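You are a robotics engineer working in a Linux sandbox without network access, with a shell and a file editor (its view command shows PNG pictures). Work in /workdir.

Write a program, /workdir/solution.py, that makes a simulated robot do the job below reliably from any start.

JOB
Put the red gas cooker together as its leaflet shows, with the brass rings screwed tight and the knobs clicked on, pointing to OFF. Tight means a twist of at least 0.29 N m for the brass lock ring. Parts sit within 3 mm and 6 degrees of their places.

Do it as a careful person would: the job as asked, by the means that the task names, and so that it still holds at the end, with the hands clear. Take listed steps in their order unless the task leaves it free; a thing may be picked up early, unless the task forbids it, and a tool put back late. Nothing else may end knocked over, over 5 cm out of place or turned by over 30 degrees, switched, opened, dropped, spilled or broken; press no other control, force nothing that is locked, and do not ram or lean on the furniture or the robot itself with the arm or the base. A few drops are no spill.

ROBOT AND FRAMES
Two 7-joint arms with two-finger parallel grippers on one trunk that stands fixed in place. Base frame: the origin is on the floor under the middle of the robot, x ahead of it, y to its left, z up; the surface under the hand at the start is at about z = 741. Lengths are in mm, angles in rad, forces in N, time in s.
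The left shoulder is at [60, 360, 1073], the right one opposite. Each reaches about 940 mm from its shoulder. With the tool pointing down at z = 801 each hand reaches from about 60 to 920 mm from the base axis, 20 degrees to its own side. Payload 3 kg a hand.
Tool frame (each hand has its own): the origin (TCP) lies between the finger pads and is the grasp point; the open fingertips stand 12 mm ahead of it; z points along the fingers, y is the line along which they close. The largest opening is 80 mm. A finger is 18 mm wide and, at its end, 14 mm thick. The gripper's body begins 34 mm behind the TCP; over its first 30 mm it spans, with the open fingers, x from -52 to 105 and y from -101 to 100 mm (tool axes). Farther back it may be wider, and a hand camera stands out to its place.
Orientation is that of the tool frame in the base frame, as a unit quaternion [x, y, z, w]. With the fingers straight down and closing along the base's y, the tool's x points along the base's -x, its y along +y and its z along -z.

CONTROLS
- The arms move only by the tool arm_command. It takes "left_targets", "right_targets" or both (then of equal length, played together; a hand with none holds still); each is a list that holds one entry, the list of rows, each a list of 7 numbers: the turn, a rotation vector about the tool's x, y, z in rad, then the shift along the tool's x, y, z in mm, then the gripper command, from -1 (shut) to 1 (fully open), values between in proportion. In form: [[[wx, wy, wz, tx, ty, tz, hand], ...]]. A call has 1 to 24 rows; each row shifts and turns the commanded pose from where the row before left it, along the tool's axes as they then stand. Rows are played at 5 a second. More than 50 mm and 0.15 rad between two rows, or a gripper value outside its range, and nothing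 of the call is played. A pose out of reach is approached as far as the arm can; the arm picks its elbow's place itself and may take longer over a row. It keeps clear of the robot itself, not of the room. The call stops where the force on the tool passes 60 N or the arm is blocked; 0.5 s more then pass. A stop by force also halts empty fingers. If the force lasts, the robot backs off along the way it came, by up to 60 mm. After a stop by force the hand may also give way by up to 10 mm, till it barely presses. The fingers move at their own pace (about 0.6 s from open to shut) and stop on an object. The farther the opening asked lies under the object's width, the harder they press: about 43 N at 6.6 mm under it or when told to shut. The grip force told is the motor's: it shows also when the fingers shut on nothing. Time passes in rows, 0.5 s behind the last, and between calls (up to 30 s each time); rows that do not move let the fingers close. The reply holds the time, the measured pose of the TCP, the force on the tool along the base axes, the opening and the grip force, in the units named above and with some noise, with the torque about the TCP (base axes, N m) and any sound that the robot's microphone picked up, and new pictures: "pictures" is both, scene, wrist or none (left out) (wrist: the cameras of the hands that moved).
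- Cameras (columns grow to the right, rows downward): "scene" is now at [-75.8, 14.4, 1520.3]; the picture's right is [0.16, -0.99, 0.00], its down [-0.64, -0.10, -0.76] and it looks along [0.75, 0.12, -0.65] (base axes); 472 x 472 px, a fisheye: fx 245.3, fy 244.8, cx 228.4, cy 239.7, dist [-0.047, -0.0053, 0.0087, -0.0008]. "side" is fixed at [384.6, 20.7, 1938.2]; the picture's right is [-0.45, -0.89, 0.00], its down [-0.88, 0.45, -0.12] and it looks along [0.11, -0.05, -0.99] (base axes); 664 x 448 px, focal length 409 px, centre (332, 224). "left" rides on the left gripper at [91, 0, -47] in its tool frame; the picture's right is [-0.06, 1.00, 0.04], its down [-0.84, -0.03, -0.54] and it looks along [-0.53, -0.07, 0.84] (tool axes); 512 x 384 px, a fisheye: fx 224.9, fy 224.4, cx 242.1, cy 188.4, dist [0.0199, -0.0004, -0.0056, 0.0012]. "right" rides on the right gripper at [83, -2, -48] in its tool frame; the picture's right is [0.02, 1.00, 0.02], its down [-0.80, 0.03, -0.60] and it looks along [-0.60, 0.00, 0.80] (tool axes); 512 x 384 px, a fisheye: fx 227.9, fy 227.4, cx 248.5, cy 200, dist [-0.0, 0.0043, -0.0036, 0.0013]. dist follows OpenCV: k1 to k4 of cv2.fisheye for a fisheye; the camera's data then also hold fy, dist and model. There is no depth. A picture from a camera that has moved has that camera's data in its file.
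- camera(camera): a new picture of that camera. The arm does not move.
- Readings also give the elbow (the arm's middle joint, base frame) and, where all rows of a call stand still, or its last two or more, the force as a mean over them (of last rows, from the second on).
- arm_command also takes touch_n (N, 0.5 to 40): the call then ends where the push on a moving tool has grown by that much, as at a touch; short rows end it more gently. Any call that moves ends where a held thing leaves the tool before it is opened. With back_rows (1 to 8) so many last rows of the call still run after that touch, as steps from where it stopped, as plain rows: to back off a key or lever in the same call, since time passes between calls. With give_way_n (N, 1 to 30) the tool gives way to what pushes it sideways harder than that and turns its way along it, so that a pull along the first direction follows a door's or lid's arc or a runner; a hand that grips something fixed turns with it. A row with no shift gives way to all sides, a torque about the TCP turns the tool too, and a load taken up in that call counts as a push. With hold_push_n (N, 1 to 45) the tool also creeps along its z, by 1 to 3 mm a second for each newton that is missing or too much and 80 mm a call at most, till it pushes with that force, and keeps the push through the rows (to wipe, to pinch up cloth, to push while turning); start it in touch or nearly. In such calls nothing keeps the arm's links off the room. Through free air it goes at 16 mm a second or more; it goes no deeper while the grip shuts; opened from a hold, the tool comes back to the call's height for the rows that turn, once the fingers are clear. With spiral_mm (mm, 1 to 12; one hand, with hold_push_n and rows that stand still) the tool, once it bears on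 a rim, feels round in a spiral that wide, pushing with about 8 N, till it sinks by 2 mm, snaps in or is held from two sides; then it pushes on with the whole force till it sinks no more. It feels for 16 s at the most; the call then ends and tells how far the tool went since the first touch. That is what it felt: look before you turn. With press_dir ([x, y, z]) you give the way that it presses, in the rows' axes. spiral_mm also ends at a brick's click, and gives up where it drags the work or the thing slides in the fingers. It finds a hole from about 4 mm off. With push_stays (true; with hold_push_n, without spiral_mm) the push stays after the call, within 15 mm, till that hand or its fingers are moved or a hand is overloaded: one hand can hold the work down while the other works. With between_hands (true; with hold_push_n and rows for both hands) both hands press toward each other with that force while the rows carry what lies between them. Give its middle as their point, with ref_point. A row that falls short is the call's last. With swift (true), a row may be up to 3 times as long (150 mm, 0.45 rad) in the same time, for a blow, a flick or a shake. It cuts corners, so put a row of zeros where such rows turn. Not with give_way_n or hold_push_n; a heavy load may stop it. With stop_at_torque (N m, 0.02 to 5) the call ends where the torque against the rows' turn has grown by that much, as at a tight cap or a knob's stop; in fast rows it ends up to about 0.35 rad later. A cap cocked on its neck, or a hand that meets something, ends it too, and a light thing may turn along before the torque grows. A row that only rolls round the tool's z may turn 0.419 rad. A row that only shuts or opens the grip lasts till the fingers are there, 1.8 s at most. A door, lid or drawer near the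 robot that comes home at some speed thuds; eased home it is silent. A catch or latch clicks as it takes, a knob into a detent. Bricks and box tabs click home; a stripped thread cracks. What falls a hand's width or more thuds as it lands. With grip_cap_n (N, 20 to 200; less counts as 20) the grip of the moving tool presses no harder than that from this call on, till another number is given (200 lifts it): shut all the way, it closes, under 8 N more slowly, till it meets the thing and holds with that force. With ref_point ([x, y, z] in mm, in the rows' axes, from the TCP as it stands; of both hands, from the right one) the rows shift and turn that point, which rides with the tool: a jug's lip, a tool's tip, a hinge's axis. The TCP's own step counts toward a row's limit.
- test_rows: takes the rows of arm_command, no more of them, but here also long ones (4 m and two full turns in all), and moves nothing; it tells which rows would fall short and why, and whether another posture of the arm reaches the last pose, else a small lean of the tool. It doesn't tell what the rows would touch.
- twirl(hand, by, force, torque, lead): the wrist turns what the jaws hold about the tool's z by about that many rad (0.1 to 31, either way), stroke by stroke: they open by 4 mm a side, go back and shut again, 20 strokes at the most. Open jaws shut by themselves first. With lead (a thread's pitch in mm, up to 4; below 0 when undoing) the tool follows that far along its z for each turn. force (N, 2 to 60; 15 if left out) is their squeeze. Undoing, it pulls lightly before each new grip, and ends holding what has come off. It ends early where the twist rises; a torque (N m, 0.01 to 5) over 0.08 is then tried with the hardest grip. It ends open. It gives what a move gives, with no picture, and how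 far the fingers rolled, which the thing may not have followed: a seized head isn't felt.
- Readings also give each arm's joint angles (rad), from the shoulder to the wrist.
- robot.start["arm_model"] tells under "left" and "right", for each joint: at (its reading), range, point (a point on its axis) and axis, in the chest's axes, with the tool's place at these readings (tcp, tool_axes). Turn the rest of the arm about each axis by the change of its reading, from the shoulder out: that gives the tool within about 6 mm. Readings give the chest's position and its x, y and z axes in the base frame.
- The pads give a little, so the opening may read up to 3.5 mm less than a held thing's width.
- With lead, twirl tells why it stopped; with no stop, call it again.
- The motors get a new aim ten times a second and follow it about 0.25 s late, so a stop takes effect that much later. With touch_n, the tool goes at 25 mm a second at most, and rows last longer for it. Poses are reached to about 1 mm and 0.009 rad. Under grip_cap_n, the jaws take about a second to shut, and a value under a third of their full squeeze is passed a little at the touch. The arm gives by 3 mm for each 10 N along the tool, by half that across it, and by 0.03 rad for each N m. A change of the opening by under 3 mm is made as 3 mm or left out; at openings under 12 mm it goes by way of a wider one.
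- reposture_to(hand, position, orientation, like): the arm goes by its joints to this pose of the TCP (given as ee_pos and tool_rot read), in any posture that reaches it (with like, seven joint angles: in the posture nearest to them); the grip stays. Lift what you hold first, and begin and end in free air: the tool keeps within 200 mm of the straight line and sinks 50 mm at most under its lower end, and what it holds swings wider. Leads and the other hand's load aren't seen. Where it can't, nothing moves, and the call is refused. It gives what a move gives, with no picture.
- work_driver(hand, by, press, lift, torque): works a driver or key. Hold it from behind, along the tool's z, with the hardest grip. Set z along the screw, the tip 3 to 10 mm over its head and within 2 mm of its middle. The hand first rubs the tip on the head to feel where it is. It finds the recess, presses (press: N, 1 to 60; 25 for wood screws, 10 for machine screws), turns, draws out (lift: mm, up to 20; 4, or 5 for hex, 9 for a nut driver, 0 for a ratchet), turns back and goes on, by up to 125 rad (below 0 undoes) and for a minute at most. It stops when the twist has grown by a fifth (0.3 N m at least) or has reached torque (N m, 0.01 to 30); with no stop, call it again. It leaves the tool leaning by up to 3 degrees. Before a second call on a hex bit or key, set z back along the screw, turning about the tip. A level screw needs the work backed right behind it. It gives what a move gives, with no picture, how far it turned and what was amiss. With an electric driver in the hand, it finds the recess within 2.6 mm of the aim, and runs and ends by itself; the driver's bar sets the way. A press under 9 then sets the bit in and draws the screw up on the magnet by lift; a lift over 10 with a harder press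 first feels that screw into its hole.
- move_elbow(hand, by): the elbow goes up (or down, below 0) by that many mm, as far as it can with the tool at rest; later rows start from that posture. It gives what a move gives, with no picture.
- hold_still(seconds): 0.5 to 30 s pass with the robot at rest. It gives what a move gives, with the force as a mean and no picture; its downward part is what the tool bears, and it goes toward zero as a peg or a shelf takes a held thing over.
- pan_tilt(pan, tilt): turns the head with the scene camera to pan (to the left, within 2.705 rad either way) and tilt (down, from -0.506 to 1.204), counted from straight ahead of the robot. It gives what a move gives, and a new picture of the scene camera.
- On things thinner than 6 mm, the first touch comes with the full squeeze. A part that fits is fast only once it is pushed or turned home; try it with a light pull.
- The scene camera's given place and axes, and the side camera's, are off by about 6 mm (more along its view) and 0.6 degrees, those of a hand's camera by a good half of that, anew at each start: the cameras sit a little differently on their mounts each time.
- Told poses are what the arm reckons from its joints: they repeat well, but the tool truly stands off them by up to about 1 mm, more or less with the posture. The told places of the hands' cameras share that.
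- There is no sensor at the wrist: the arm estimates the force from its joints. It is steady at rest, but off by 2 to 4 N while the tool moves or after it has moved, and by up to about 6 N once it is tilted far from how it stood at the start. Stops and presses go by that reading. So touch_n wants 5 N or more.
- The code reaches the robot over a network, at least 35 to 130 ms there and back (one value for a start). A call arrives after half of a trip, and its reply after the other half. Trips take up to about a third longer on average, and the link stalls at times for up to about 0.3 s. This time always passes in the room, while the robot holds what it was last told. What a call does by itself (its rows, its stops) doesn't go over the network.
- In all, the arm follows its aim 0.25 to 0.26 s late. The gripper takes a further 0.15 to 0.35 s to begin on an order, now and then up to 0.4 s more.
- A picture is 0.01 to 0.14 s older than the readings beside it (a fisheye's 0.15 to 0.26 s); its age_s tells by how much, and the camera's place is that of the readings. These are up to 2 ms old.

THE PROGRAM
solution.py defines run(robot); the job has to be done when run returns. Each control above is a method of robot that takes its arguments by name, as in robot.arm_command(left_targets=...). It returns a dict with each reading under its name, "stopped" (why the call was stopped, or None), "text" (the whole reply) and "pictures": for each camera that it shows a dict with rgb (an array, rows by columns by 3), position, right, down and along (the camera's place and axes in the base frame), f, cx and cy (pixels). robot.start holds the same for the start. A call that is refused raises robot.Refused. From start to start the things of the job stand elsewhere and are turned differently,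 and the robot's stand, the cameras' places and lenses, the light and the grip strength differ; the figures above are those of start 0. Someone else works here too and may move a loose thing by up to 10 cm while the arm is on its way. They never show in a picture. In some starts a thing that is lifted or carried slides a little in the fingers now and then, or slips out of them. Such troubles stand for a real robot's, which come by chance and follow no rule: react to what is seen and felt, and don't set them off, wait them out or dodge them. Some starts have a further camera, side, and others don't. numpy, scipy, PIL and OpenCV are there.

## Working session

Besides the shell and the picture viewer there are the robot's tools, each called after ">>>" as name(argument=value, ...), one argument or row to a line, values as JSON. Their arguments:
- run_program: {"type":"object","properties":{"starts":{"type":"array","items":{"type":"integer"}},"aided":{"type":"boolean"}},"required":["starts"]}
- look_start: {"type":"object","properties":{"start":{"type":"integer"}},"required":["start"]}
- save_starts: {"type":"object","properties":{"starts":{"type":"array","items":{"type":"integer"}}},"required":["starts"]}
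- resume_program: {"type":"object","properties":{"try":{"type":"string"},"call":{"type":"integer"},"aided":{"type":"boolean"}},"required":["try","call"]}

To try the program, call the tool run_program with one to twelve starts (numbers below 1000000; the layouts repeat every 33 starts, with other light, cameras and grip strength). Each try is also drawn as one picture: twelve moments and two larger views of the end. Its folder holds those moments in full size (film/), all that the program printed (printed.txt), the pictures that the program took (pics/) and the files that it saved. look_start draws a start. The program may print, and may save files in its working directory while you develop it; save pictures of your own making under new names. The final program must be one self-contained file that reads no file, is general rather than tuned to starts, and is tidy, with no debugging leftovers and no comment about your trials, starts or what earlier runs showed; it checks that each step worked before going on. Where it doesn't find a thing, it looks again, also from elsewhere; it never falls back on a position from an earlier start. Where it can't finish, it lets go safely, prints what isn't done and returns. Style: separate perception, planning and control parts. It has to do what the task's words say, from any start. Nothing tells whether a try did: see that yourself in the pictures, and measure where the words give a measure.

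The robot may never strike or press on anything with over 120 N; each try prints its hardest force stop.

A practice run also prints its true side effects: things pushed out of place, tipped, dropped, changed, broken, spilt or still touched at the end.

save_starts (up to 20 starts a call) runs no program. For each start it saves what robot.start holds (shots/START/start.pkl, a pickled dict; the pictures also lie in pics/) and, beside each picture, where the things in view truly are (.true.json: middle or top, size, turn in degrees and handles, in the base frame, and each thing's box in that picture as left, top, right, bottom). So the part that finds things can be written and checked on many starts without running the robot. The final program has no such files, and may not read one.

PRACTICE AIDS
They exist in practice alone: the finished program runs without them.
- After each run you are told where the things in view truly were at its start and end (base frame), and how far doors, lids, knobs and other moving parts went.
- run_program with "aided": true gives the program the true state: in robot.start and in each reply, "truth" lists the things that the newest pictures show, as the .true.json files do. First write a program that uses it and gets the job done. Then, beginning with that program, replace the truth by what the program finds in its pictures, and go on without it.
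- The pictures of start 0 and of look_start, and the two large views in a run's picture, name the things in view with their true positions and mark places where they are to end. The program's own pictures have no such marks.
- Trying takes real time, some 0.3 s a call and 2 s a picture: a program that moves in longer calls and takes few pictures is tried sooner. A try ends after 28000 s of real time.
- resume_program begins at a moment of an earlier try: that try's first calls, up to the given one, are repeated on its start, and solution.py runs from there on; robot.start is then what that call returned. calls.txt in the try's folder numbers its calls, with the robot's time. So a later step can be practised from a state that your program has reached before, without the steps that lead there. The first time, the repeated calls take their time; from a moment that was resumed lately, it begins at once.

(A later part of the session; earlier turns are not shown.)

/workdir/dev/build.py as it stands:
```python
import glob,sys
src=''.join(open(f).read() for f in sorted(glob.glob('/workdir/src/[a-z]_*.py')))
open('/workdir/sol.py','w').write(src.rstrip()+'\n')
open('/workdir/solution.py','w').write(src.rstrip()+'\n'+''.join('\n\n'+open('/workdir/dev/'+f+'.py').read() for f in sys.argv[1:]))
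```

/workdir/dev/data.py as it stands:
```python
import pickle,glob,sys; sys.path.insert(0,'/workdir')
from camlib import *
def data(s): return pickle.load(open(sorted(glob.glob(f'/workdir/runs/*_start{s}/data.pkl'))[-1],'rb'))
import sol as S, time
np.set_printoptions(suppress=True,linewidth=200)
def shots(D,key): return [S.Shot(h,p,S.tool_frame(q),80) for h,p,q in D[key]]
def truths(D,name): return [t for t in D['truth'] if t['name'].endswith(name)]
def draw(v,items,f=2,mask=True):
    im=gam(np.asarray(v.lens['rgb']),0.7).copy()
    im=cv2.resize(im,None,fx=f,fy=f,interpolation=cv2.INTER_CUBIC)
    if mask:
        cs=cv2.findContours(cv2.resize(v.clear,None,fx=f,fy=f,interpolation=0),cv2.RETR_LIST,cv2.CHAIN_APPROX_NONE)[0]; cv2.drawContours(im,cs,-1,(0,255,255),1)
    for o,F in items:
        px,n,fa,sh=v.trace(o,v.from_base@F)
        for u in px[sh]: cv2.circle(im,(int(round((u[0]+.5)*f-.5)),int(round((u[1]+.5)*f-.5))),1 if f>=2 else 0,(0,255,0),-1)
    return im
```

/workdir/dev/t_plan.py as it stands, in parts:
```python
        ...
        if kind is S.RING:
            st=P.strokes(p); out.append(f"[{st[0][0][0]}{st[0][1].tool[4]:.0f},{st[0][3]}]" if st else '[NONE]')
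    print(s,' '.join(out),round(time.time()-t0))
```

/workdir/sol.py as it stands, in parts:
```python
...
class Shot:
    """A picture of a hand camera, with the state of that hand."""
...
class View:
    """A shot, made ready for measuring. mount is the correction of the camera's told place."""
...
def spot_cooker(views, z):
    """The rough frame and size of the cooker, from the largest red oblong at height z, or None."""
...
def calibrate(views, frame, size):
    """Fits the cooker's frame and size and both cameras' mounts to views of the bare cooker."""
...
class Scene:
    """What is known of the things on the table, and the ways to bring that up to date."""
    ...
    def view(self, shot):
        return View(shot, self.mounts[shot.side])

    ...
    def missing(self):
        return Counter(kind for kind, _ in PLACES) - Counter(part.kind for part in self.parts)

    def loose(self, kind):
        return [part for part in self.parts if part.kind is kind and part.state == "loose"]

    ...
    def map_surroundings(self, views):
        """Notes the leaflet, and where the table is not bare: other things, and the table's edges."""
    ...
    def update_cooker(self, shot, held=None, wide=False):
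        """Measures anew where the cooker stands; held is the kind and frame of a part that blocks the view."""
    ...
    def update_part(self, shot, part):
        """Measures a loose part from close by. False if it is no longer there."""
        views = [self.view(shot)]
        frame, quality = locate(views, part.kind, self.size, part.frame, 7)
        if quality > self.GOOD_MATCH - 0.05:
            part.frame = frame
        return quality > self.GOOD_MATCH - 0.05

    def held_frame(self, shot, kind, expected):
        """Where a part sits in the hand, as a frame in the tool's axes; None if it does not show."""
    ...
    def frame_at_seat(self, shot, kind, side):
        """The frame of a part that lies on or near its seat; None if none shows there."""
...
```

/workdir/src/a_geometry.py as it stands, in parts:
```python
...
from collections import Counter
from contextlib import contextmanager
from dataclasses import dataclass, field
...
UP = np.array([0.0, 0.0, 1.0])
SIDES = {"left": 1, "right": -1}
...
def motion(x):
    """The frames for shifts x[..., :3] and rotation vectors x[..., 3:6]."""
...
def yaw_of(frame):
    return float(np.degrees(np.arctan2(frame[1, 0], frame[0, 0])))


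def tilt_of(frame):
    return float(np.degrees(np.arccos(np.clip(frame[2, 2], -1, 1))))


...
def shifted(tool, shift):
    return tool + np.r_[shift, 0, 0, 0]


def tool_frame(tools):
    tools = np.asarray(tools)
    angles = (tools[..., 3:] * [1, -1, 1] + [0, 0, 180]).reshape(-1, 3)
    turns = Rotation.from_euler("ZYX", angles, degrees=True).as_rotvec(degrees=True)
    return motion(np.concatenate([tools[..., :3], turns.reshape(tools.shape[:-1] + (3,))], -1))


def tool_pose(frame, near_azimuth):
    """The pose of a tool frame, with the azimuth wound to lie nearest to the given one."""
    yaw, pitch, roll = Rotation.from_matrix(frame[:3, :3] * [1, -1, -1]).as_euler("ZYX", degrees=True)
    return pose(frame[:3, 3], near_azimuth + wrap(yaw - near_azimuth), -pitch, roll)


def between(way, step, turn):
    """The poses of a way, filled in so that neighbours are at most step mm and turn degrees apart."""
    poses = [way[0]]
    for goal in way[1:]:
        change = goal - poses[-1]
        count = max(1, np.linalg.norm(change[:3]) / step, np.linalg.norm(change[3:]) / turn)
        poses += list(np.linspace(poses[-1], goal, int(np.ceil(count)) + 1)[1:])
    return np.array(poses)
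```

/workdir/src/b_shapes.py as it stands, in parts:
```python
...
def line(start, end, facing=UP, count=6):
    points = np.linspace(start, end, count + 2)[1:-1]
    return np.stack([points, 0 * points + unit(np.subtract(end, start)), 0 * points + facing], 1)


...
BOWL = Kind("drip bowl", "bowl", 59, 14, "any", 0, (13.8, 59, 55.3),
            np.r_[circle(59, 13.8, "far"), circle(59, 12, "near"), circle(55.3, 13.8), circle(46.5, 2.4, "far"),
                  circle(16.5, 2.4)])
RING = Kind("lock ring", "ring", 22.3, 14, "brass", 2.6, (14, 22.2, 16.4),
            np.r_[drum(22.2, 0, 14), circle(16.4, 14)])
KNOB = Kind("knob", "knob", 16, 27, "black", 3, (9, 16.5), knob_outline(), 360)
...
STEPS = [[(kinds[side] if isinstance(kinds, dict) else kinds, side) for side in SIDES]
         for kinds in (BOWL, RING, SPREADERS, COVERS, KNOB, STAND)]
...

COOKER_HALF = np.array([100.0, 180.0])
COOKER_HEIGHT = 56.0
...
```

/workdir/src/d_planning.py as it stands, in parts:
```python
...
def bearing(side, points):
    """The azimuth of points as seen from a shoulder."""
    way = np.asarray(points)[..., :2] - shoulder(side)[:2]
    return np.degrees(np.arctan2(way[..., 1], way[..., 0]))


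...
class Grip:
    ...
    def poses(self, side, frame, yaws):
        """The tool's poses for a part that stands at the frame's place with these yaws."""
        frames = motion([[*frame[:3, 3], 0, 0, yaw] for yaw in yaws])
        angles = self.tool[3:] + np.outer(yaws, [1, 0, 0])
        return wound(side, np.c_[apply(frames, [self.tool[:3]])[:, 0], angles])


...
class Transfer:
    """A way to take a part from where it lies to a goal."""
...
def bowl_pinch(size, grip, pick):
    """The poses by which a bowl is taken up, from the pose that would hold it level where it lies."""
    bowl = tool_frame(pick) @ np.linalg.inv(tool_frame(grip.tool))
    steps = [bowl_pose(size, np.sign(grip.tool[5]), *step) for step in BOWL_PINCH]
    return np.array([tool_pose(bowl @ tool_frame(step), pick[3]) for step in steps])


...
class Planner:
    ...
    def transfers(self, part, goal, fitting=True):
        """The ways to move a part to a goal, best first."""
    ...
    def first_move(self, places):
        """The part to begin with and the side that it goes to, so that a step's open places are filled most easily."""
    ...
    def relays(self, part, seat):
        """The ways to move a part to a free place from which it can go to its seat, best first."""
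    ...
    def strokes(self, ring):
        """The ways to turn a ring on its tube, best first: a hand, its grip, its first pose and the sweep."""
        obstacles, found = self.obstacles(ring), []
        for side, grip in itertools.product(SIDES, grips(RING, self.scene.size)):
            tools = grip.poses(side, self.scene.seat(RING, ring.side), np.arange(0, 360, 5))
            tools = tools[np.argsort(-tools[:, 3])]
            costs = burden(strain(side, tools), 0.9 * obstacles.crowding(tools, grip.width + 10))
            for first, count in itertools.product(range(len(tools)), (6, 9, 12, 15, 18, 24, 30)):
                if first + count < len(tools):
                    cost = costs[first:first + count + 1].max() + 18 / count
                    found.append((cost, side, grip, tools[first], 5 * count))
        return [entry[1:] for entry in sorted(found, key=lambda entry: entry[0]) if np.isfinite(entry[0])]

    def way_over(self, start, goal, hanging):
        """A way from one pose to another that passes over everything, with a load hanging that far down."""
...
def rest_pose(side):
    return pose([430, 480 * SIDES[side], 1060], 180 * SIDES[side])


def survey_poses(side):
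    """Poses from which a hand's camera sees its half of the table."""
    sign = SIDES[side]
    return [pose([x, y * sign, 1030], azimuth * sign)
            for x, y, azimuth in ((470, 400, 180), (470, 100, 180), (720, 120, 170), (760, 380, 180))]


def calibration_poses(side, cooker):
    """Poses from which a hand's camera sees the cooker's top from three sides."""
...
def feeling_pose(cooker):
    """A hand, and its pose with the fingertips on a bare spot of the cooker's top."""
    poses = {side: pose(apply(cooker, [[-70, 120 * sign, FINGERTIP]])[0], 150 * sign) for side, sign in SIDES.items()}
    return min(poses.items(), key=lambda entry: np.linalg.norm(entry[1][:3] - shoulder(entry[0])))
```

```bash
cd /workdir && cat > src/e_control.py <<'E'
# ======================================================================================================
# Control
# ======================================================================================================

SOFT_GRIP, FULL_GRIP = 26, 200
TOUCH = 8


class Trouble(Exception):
    """Something did not go as it should."""


class Arm:
    """One arm with its hand and camera. aim is the pose that it was last told."""

    def __init__(self, robot, side):
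        self.robot, self.side, self.reply = robot, side, robot.start
        self.opening = 80.0
        self.heard = ""
        self.aim = self.wound_pose()

    def read(self, name):
        return np.array(self.reply[f"{self.side}_{name}"], float)

    def frame(self):
        return motion(np.r_[self.read("ee_pos"), Rotation.from_quat(self.read("tool_rot")).as_rotvec(degrees=True)])

    def pose(self):
        return tool_pose(self.frame(), self.aim[3])

    def wound_pose(self):
        joints = np.degrees(self.read("joint angles"))
        return tool_pose(self.frame(), SIDES[self.side] * (180 + joints[6] - joints[0] - joints[2]))

    def width(self):
        return float(self.read("grip_width"))

    def rows(self, way, step, turn):
        frames = tool_frame(between([self.aim, *way], step, turn))
        steps = np.linalg.inv(frames[:-1]) @ frames[1:]
        turns = Rotation.from_matrix(steps[:, :3, :3]).as_rotvec()
        return np.c_[turns, steps[:, :3, 3], np.full(len(steps), self.opening / 40 - 1)].tolist()

    def reaches(self, *way):
        rows = self.rows(way, 1000, 70)
        try:
            return "every row is in reach" in self.robot.test_rows(**{self.side + "_targets": [rows]})["text"]
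        except self.robot.Refused:
            return False

    def move(self, *way, step=40, turn=8, **options):
        """Moves along the way. Gives the reason if the robot stopped early."""
        rows = self.rows(way, step, turn)
        for first in range(0, len(rows), 24):
            self.reply = self.robot.arm_command(**{self.side + "_targets": [rows[first:first + 24]]}, **options)
            self.heard += " ".join(line for line in self.reply["text"].splitlines() if line.startswith("heard"))
            if self.reply["stopped"]:
                break
        self.aim = between([self.aim, *way], step, turn)[min(first + 12, len(rows))] if self.reply["stopped"] else way[-1]
        if self.reply["stopped"]:
            self.aim = self.pose()
        return self.reply["stopped"]

    def travel(self, *way, **options):
        """Moves through free air and comes to rest. The next move makes up for what this one missed by."""
        for _ in range(2):
            stopped = self.move(*way, way[-1], **options)
            if stopped:
                raise Trouble(f"the {self.side} arm was stopped: {stopped}")
            self.aim, way = self.pose(), way[-1:]
            if np.abs(self.aim - way[0]).max() < 4:
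                return
        raise Trouble(f"the {self.side} arm fell short of a pose")

    def feel(self, *way, step=2.5, force=TOUCH):
        """Moves slowly till the end of the way or a touch. Gives how far over the end it stopped."""
        self.move(*way, step=step, touch_n=force)
        return self.pose()[2] - way[-1][2]

    def grip(self, opening, force=FULL_GRIP):
        self.opening = min(opening, 80)
        self.move(self.aim, grip_cap_n=force)

    def shot(self):
        picture = self.robot.camera(camera=self.side)["pictures"][self.side]
        return Shot(self.side, picture, self.frame(), self.width())

    def straighten(self):
        """Brings the elbow back over the line from the shoulder to the hand, if it has swung far aside."""
        joints = self.read("joint angles")
        if abs(joints[2]) > 0.7 or abs(joints[4]) > 0.5:
            swing = SIDES[self.side] * np.radians(bearing(self.side, self.aim))
            like = [swing, joints[1], 0, joints[3], 0, 1.1, swing + np.radians(SIDES[self.side] * self.aim[3] - 180)]
            with suppress(self.robot.Refused):
                self.reply = self.robot.reposture_to(hand=self.side, position=self.read("ee_pos").tolist(),
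                                                     orientation=self.read("tool_rot").tolist(), like=[*map(float, like)])
            self.aim = self.wound_pose()


E
cat > src/f_job.py <<'E'
class Job:
    ATTEMPTS = 6
    # How far over its seat a part first meets what it goes onto.
    ENTRY = {"bowl": 30, "ring": 27.5, "spreader": 9.5, "cover": 6, "knob": 10, "stand": 6}
    # How far over its seat it may stop when it is lowered: a ring stops on its thread, a knob on its catch.
    STOP = {"bowl": 9, "ring": 13, "spreader": 4, "cover": 3, "knob": 6.5, "stand": 3}
    PITCH, SNUG, TIGHT = 2.0, 0.28, 0.52
    KNOB_PUSH = 47

    def __init__(self, robot):
        self.robot = robot
        self.arms = {side: Arm(robot, side) for side in SIDES}
        self.arm = None
        self.scene = self.planner = None
        self.done = []

    # ---- moving about

    def go(self, goal, hanging=0.0, **options):
        """Takes the working hand to a pose, over everything that is in between."""
        way = self.planner.way_over(self.arm.aim, goal, hanging) if self.planner else [goal]
        self.arm.travel(*way, **options)

    def use(self, side):
        """Makes this hand the working one; the other one goes to rest first."""
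        if self.arm and self.arm.side != side:
            self.rest()
        self.arm = self.arms[side]
        return self.arm

    def rest(self):
        self.go(rest_pose(self.arm.side))
        self.arm.straighten()

    def first_reachable(self, choices, way_of):
        """The first of the choices that the robot confirms its arm can go through."""
        for choice in choices[:14]:
            way = [step for tool in way_of(choice) for step in (shifted(tool, 80 * UP), tool, shifted(tool, 80 * UP))]
            if self.arms[choice.side].reaches(*way):
                return choice
        return None

    # ---- looking

    def shots_from(self, side, poses):
        shots = []
        for tool in poses:
            self.use(side).opening = 80
            self.go(tool)
            shots.append(self.arm.shot())
        return shots

    def survey(self, shift=(0, 0, 0)):
        return [shot for side in SIDES
                for shot in self.shots_from(side, [shifted(tool, shift) for tool in survey_poses(side)])]

    def feel_cooker(self, cooker):
        """The height of the cooker's top."""
        side, tool = feeling_pose(cooker)
        arm = self.use(side)
        arm.opening = 0
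        arm.travel(shifted(tool, 140 * UP), shifted(tool, 35 * UP))
        top = cooker[2, 3] - 35 + arm.feel(shifted(tool, -35 * UP), step=3)
        arm.travel(shifted(tool, 140 * UP))
        if top < cooker[2, 3] - 32:
            raise Trouble("the cooker's top was not felt")
        return top

    def learn_scene(self, shift):
        """Finds the cooker, measures it and the cameras' mounts, and finds the parts."""
        shots = self.survey(shift)
        spotted = spot_cooker([View(shot) for shot in shots], ROUGH_TABLE + COOKER_HEIGHT)
        if spotted is None:
            raise Trouble("the cooker was not found")
        cooker, size = spotted
        close = []
        for side in reversed(SIDES):
            close += self.shots_from(side, calibration_poses(side, cooker))
            if side == feeling_pose(cooker)[0]:
                cooker[2, 3] = self.feel_cooker(cooker)
        cooker, size, mounts, quality = calibrate([View(shot) for shot in shots + close], cooker, size)
        if quality < 0.6:
            raise Trouble("the cooker could not be measured")
        self.scene = Scene(cooker, size, mounts)
        self.take_stock(shots)
        self.planner = Planner(self.scene)

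    def take_stock(self, shots):
        views = [self.scene.view(shot) for shot in shots]
        self.scene.take_stock(views)
        self.scene.map_surroundings(views)

    # ---- handling parts

    def pick(self, part, transfer):
        """Looks at the part from close by, takes it and lifts it a little."""
        scene, grip, arm = self.scene, transfer.grip, self.use(transfer.side)
        on_part = np.linalg.inv(part.frame) @ tool_frame(transfer.pick)
        arm.opening = max(grip.opening, 50)
        first = bowl_pinch(scene.size, grip, transfer.pick)[0] if part.kind is BOWL else transfer.pick
        self.go(shifted(first, 55 * UP))
        shot = arm.shot()
        if not scene.update_part(shot, part):
            scene.parts.remove(part)
            scene.take_stock([scene.view(shot)])
            raise Trouble(f"the {part.kind.name} is not where it was")
        goal = tool_pose(part.frame @ on_part, transfer.pick[3])
        way = bowl_pinch(scene.size, grip, goal) if part.kind is BOWL else [goal]
        clear = part.frame[2, 3] + scene.size * part.kind.height + 21 - way[0][2]
        arm.opening = grip.opening
        arm.travel(shifted(way[0], (clear + 10) * UP), shifted(way[0], clear * UP), step=8)
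        short = arm.feel(shifted(way[0], (clear - 3) * UP), way[0], step=3.5)
        if short > 4:
            raise Trouble(f"the fingers met something over the {part.kind.name}")
        if arm.reply["stopped"]:
            arm.move(shifted(arm.aim, 1.5 * UP))
        arm.grip(0, SOFT_GRIP)
        if not -5 < arm.width() - grip.width < 4 + 8 * (part.kind is BOWL):
            arm.grip(grip.opening)
            raise Trouble(f"the fingers missed the {part.kind.name}")
        part.state = "held"
        if part.kind is BOWL:
            arm.move(way[1], turn=2.3)
            arm.move(way[2], step=3)
        arm.grip(0, FULL_GRIP)
        arm.travel(shifted(arm.aim, 30 * UP), step=10)

    def carry(self, part, transfer, goal_of, look_heights):
        """Carries the held part over a goal, looking as it comes down. Gives the tool's pose at the goal."""
        scene, arm = self.scene, self.arm
        held = np.linalg.inv(tool_frame(transfer.grip.tool))
        turn = np.linalg.inv(goal_of()) @ tool_frame(transfer.place) @ held
        goal = transfer.place
        self.go(shifted(goal, look_heights[0] * UP), transfer.grip.tool[2], step=30)
        for height in look_heights:
            if height != look_heights[0]:
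                arm.travel(shifted(goal, (height + 8) * UP), shifted(goal, height * UP), step=10)
            shot = arm.shot()
            held = scene.held_frame(shot, part.kind, held)
            if held is None:
                raise Trouble(f"the {part.kind.name} does not show in the hand")
            if scene.on_cooker(goal) and not scene.update_cooker(shot, (part.kind, shot.tool @ held)):
                raise Trouble("the cooker is not where it was")
            goal = tool_pose(goal_of() @ turn @ np.linalg.inv(held), goal[3])
        return goal

    def release(self, part, grip):
        """Opens the fingers and draws them away from the part."""
        arm = self.arm
        if part.kind is BOWL:
            arm.move(shifted(arm.aim, 3 * UP))
        arm.grip(grip.width + 11)
        away = -25 * arm.frame()[:3, 2] if part.kind is BOWL else 25 * UP
        arm.travel(shifted(arm.aim, away), step=8)
        arm.opening = 80
        arm.travel(shifted(arm.aim, 30 * UP), step=6)

    def click_on(self):
        """Pushes the held knob down till its catch is heard."""
        arm = self.arm
        for _ in range(10):
            if "snap" in arm.heard or "click" in arm.heard:
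                arm.move(shifted(arm.pose(), -2 * UP))
                return
            if arm.read("ft_force")[2] > self.KNOB_PUSH:
                break
            arm.move(shifted(arm.aim, -4 * UP), step=2)
        raise Trouble("the knob did not click on")

    def place(self, part, side, transfer):
        """Sets the held part on its seat, lets go and checks how it sits."""
        scene, arm, kind = self.scene, self.arm, part.kind
        entry = scene.size * self.ENTRY[kind.family]
        goal = self.carry(part, transfer, lambda: scene.seat(kind, side), (entry + 50, entry + 14))
        arm.heard = ""
        arm.travel(shifted(goal, (entry + 10) * UP), shifted(goal, (entry + 5) * UP), step=3)
        short = arm.feel(shifted(goal, (entry + 3) * UP), shifted(goal, -2 * UP)) - 2
        if short > scene.size * self.STOP[kind.family]:
            raise Trouble(f"the {kind.name} stopped {short:.0f} mm over its seat")
        if kind is KNOB:
            self.click_on()
        part.state, part.side, part.frame = "fitted", side, scene.seat(kind, side)
        self.release(part, transfer.grip)
        if kind is RING:
            self.tighten(part, short)
        shot = self.arm.shot()
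        scene.update_cooker(shot)
        frame = scene.frame_at_seat(shot, kind, side)
        if frame is None:
            scene.parts.remove(part)
            raise Trouble(f"the {kind.name} does not show on its seat")
        part.frame = frame

    def tighten(self, ring, height):
        """Screws a ring down from that height over its seat, stroke by stroke, till it is tight."""
        scene = self.scene
        stroke = self.first_reachable(self.planner.strokes(ring), lambda stroke: (stroke.pick, stroke.place))
        if stroke is None:
            raise Trouble("no hand can turn the lock ring")
        arm, sweep = self.use(stroke.side), stroke.place - stroke.pick
        arm.opening = stroke.grip.opening
        self.go(shifted(stroke.pick, 45 * UP))
        on_cooker = np.linalg.inv(scene.cooker) @ tool_frame(stroke.pick)
        scene.update_cooker(arm.shot())
        first = tool_pose(scene.cooker @ on_cooker, stroke.pick[3])
        arm.travel(shifted(first, (height + 16) * UP), step=10)
        if arm.feel(shifted(first, height * UP), step=4) > 4:
            raise Trouble("the fingers met something over the lock ring")
        while height > -4 * self.PITCH:
            arm.grip(0, SOFT_GRIP)
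            if abs(arm.width() - stroke.grip.width) > 5:
                arm.grip(stroke.grip.opening)
                raise Trouble("the fingers missed the lock ring")
            sink = max(height + self.PITCH * sweep[3] / 360 - 1, 0)
            stopped = arm.move(shifted(first + sweep, sink * UP), stop_at_torque=self.SNUG)
            height += self.PITCH * (arm.pose()[3] - first[3]) / 360
            tight = (stopped or height < 0) and self.finish_turn()
            if tight:
                return self.release(ring, stroke.grip)
            arm.grip(stroke.grip.width + 10)
            arm.travel(shifted(first, max(height, 0) * UP))
        raise Trouble("the lock ring does not get tight")

    def finish_turn(self):
        """Turns on slowly with the hardest grip. Tells whether the twist grew as at a tight ring."""
        self.arm.grip(0, FULL_GRIP)
        stopped = self.arm.move(self.arm.aim - [0, 0, 0, 9, 0, 0], turn=0.6, stop_at_torque=self.TIGHT)
        return "torque" in (stopped or "")

    # ---- the job

    def fit_one(self, places):
        """Fits one of the parts that a step still lacks."""
        scene, planner = self.scene, self.planner
        if any(not scene.loose(kind) for kind, _ in places):
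            self.take_stock(self.survey())
        if not any(scene.loose(kind) for kind, _ in places):
            raise Trouble(f"the {places[0][0].name} was not found")
        part, side = planner.first_move(places)
        seat = scene.seat(part.kind, side)
        transfer = self.first_reachable(planner.transfers(part, seat), lambda t: (t.pick, t.place))
        if transfer:
            self.pick(part, transfer)
            self.place(part, side, transfer)
            self.done.append((part.kind, side))
            return
        transfer = self.first_reachable(planner.relays(part, seat), lambda t: (t.pick, t.place))
        if transfer is None:
            raise Trouble(f"no hand can take the {part.kind.name}")
        self.pick(part, transfer)
        self.set_down(part, transfer)

    def set_down(self, part, transfer):
        spot = tool_frame(transfer.place) @ np.linalg.inv(tool_frame(transfer.grip.tool))
        goal = self.carry(part, transfer, lambda: spot, (30,))
        self.arm.feel(shifted(goal, 15 * UP), shifted(goal, -1 * UP))
        part.state, part.frame = "loose", spot
        self.release(part, transfer.grip)

    def assemble(self):
        for side in SIDES:
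            self.use(side)
            self.rest()
        self.learn_scene((0, 0, 0))
        for step in STEPS:
            while places := [place for place in step if place not in self.done]:
                self.fit_one(places)
        self.rest()


def run(robot):
    Job(robot).assemble()
E
python - <<'E'
def edit(f,*pairs):
    s=open(f).read()
    for a,b in pairs:
        assert s.count(a)==1,a
        s=s.replace(a,b)
    open(f,'w').write(s)
import inspect
open('dev/ed.py','w').write('''def edit(f,*pairs):
    f='/workdir/src/'+f if '/' not in f else f
    s=open(f).read()
    for a,b in pairs:
        assert s.count(a)==1,(s.count(a),a)
        s=s.replace(a,b)
    open(f,'w').write(s)
def swap(f,start,end,new):
    f='/workdir/src/'+f if '/' not in f else f
    s=open(f).read(); assert s.count(start)==1,(s.count(start),start); a=s.index(start); b=s.index(end,a+1) if end else len(s)
    open(f,'w').write(s[:a]+new+s[b:])
''')
edit('src/a_geometry.py',("import contextmanager","import contextmanager, suppress"),
("np.linalg.norm(change[3:]) / turn)","np.hypot(change[3] + change[5], change[4]) / turn)"),("change = goal - poses[-1]","change = np.abs(goal - poses[-1])"))
edit('src/b_shapes.py',("COOKER_HALF =","ROUGH_TABLE = 741.0\nCOOKER_HALF ="))
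edit('src/d_planning.py',
("best first: a hand, its grip, its first pose and the sweep.","best first. Each stroke turns clockwise from pick to place."),
("found.append((cost, side, grip, tools[first], 5 * count))","found.append(Transfer(side, grip, tools[first], tools[first + count], cost))"),
("return [entry[1:] for entry in sorted(found, key=lambda entry: entry[0]) if np.isfinite(entry[0])]","return sorted((stroke for stroke in found if np.isfinite(stroke.cost)), key=lambda stroke: stroke.cost)"))
edit('dev/t_plan.py',("{st[0][0][0]}{st[0][1].tool[4]:.0f},{st[0][3]}","{st[0].side[0]}{st[0].pick[4]:.0f},{st[0].pick[3]-st[0].place[3]:.0f}"))
E
cat > dev/log.py <<'E'
import pickle, time
np.set_printoptions(suppress=True, linewidth=250, precision=1, floatmode="maxprec")
_G = {"n": 0, "truth": [], "job": None}
def _f(v): return "[" + " ".join(f"{x:.1f}" for x in np.ravel(v)) + "]"
def _x(F): return _f(np.r_[F[:3, 3], Rotation.from_matrix(F[:3, :3]).as_rotvec(degrees=True)])
def _wrap(cls, name, after, before=None):
    old = getattr(cls, name)
    def new(self, *a, **k):
        pre = before(self, *a, **k) if before else None
        out = old(self, *a, **k)
        after(self, out, pre, *a, **k)
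        return out
    setattr(cls, name, new)
def _true(name, p):
    T = [t for t in _G["truth"] if t["name"].endswith(name)]
    if not T: return ""
    t = min(T, key=lambda t: np.linalg.norm(np.array(t["centre"]) - p[:3]))
    return f"TRUE d{_f(np.r_[t['centre'][:2], t['foot_top_z'][0]] - p[:3])} yaw {t['yaw'] + 90} tilt {t['tilt']}"
def _moved(self, out, pre, *way, **k):
    e = self.pose() - way[-1]
    extra = self.reply["text"].split("head pan")[-1].split("\n", 1)[1:]
    extra = [l for l in "".join(extra).splitlines() if not l.startswith("stops so far")]
    print(f"   {self.reply['clock']:.1f} {self.side[0]} to {_f(way[-1])} e {_f(e)} F {_f(self.read('ft_force'))} Tz {self.read('torque')[2]} w {self.width()}/{self.opening:.0f}",
          {x: k[x] for x in k if x not in ("step", "turn")} or "", "q" + _f(self.read("joint angles")) if not k else "", "|".join(extra)[:160])
_wrap(Arm, "move", _moved)
_wrap(Arm, "reaches", lambda self, out, pre, *way: out or print("  UNREACHABLE", self.side, _f(way[1]), _f(way[-2])))
def _shot(self):
    r = self.robot.camera(camera=self.side); _G["truth"] = r.get("truth", []); _G["n"] += 1
    shot = Shot(self.side, r["pictures"][self.side], self.frame(), self.width())
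    sc = _G["job"].scene
    state = sc and dict(cooker=sc.cooker, size=sc.size, mounts=sc.mounts, leaflet=sc.leaflet, parts=[(p.kind.name, p.frame, p.state, p.side) for p in sc.parts])
    pickle.dump(dict(shot=(shot.side, {**shot.picture, "rgb": cv2.imencode(".png", np.asarray(shot.picture["rgb"]))[1]}, shot.tool, shot.opening), truth=_G["truth"], scene=state), open(f"s{_G['n']:03d}.pkl", "wb"))
    print("   shot", _G["n"])
    return shot
Arm.shot = _shot
_track = track
def track(*a, **k):
    out = _track(*a, **k); _G.setdefault("q", []).append(round(out[1], 2)); return out
def _q0(): _G["q"] = []
_wrap(Scene, "update_part", lambda s, out, pre, shot, part: print("  PART", part.kind.name, out, _G["q"], _x(np.linalg.inv(pre) @ part.frame), round(yaw_of(part.frame), 1), _true(part.kind.name, part.frame[:3, 3])), lambda s, shot, part: _q0() or part.frame)
_wrap(Scene, "update_cooker", lambda s, out, pre, *a, **k: print("  COOKER", out, _G["q"], _x(np.linalg.inv(pre) @ s.cooker)), lambda s, *a, **k: _q0() or s.cooker)
_wrap(Scene, "held_frame", lambda s, out, pre, shot, kind, exp, *a: print("  HELD", _G["q"], out is not None and _x(np.linalg.inv(exp) @ out) + f" tilt {tilt_of(shot.tool @ out):.1f}", _true(kind.name, (shot.tool @ (exp if out is None else out))[:3, 3])), lambda *a: _q0())
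_wrap(Scene, "frame_at_seat", lambda s, out, pre, shot, kind, side: print("  SEAT", kind.name, side, _G["q"], out is not None and _x(np.linalg.inv(s.seat(kind, side)) @ out), _true(kind.name, s.seat(kind, side)[:3, 3])), lambda *a: _q0())
_wrap(Scene, "take_stock", lambda s, out, pre, *a, **k: print("  STOCK missing", [k.name for k in s.missing().elements()], "size", round(s.size, 3), _x(s.cooker)))
_wrap(Job, "pick", lambda *a: None, lambda s, part, t: print("PICK", part.kind.name, t.side, _f(t.pick), _f(t.place), round(t.cost, 2), "t", max(a.reply["clock"] for a in s.arms.values())))
_wrap(Job, "__init__", lambda s, *a: _G.update(job=s))
_wrap(Trouble, "__init__", lambda s, out, pre, *a: print("TROUBLE", *a))
E
python dev/build.py log && python -c "import solution"; df -h /workdir | tail -1
```

```text
/dev/vda        252G  1.9G   80G   3% /
```

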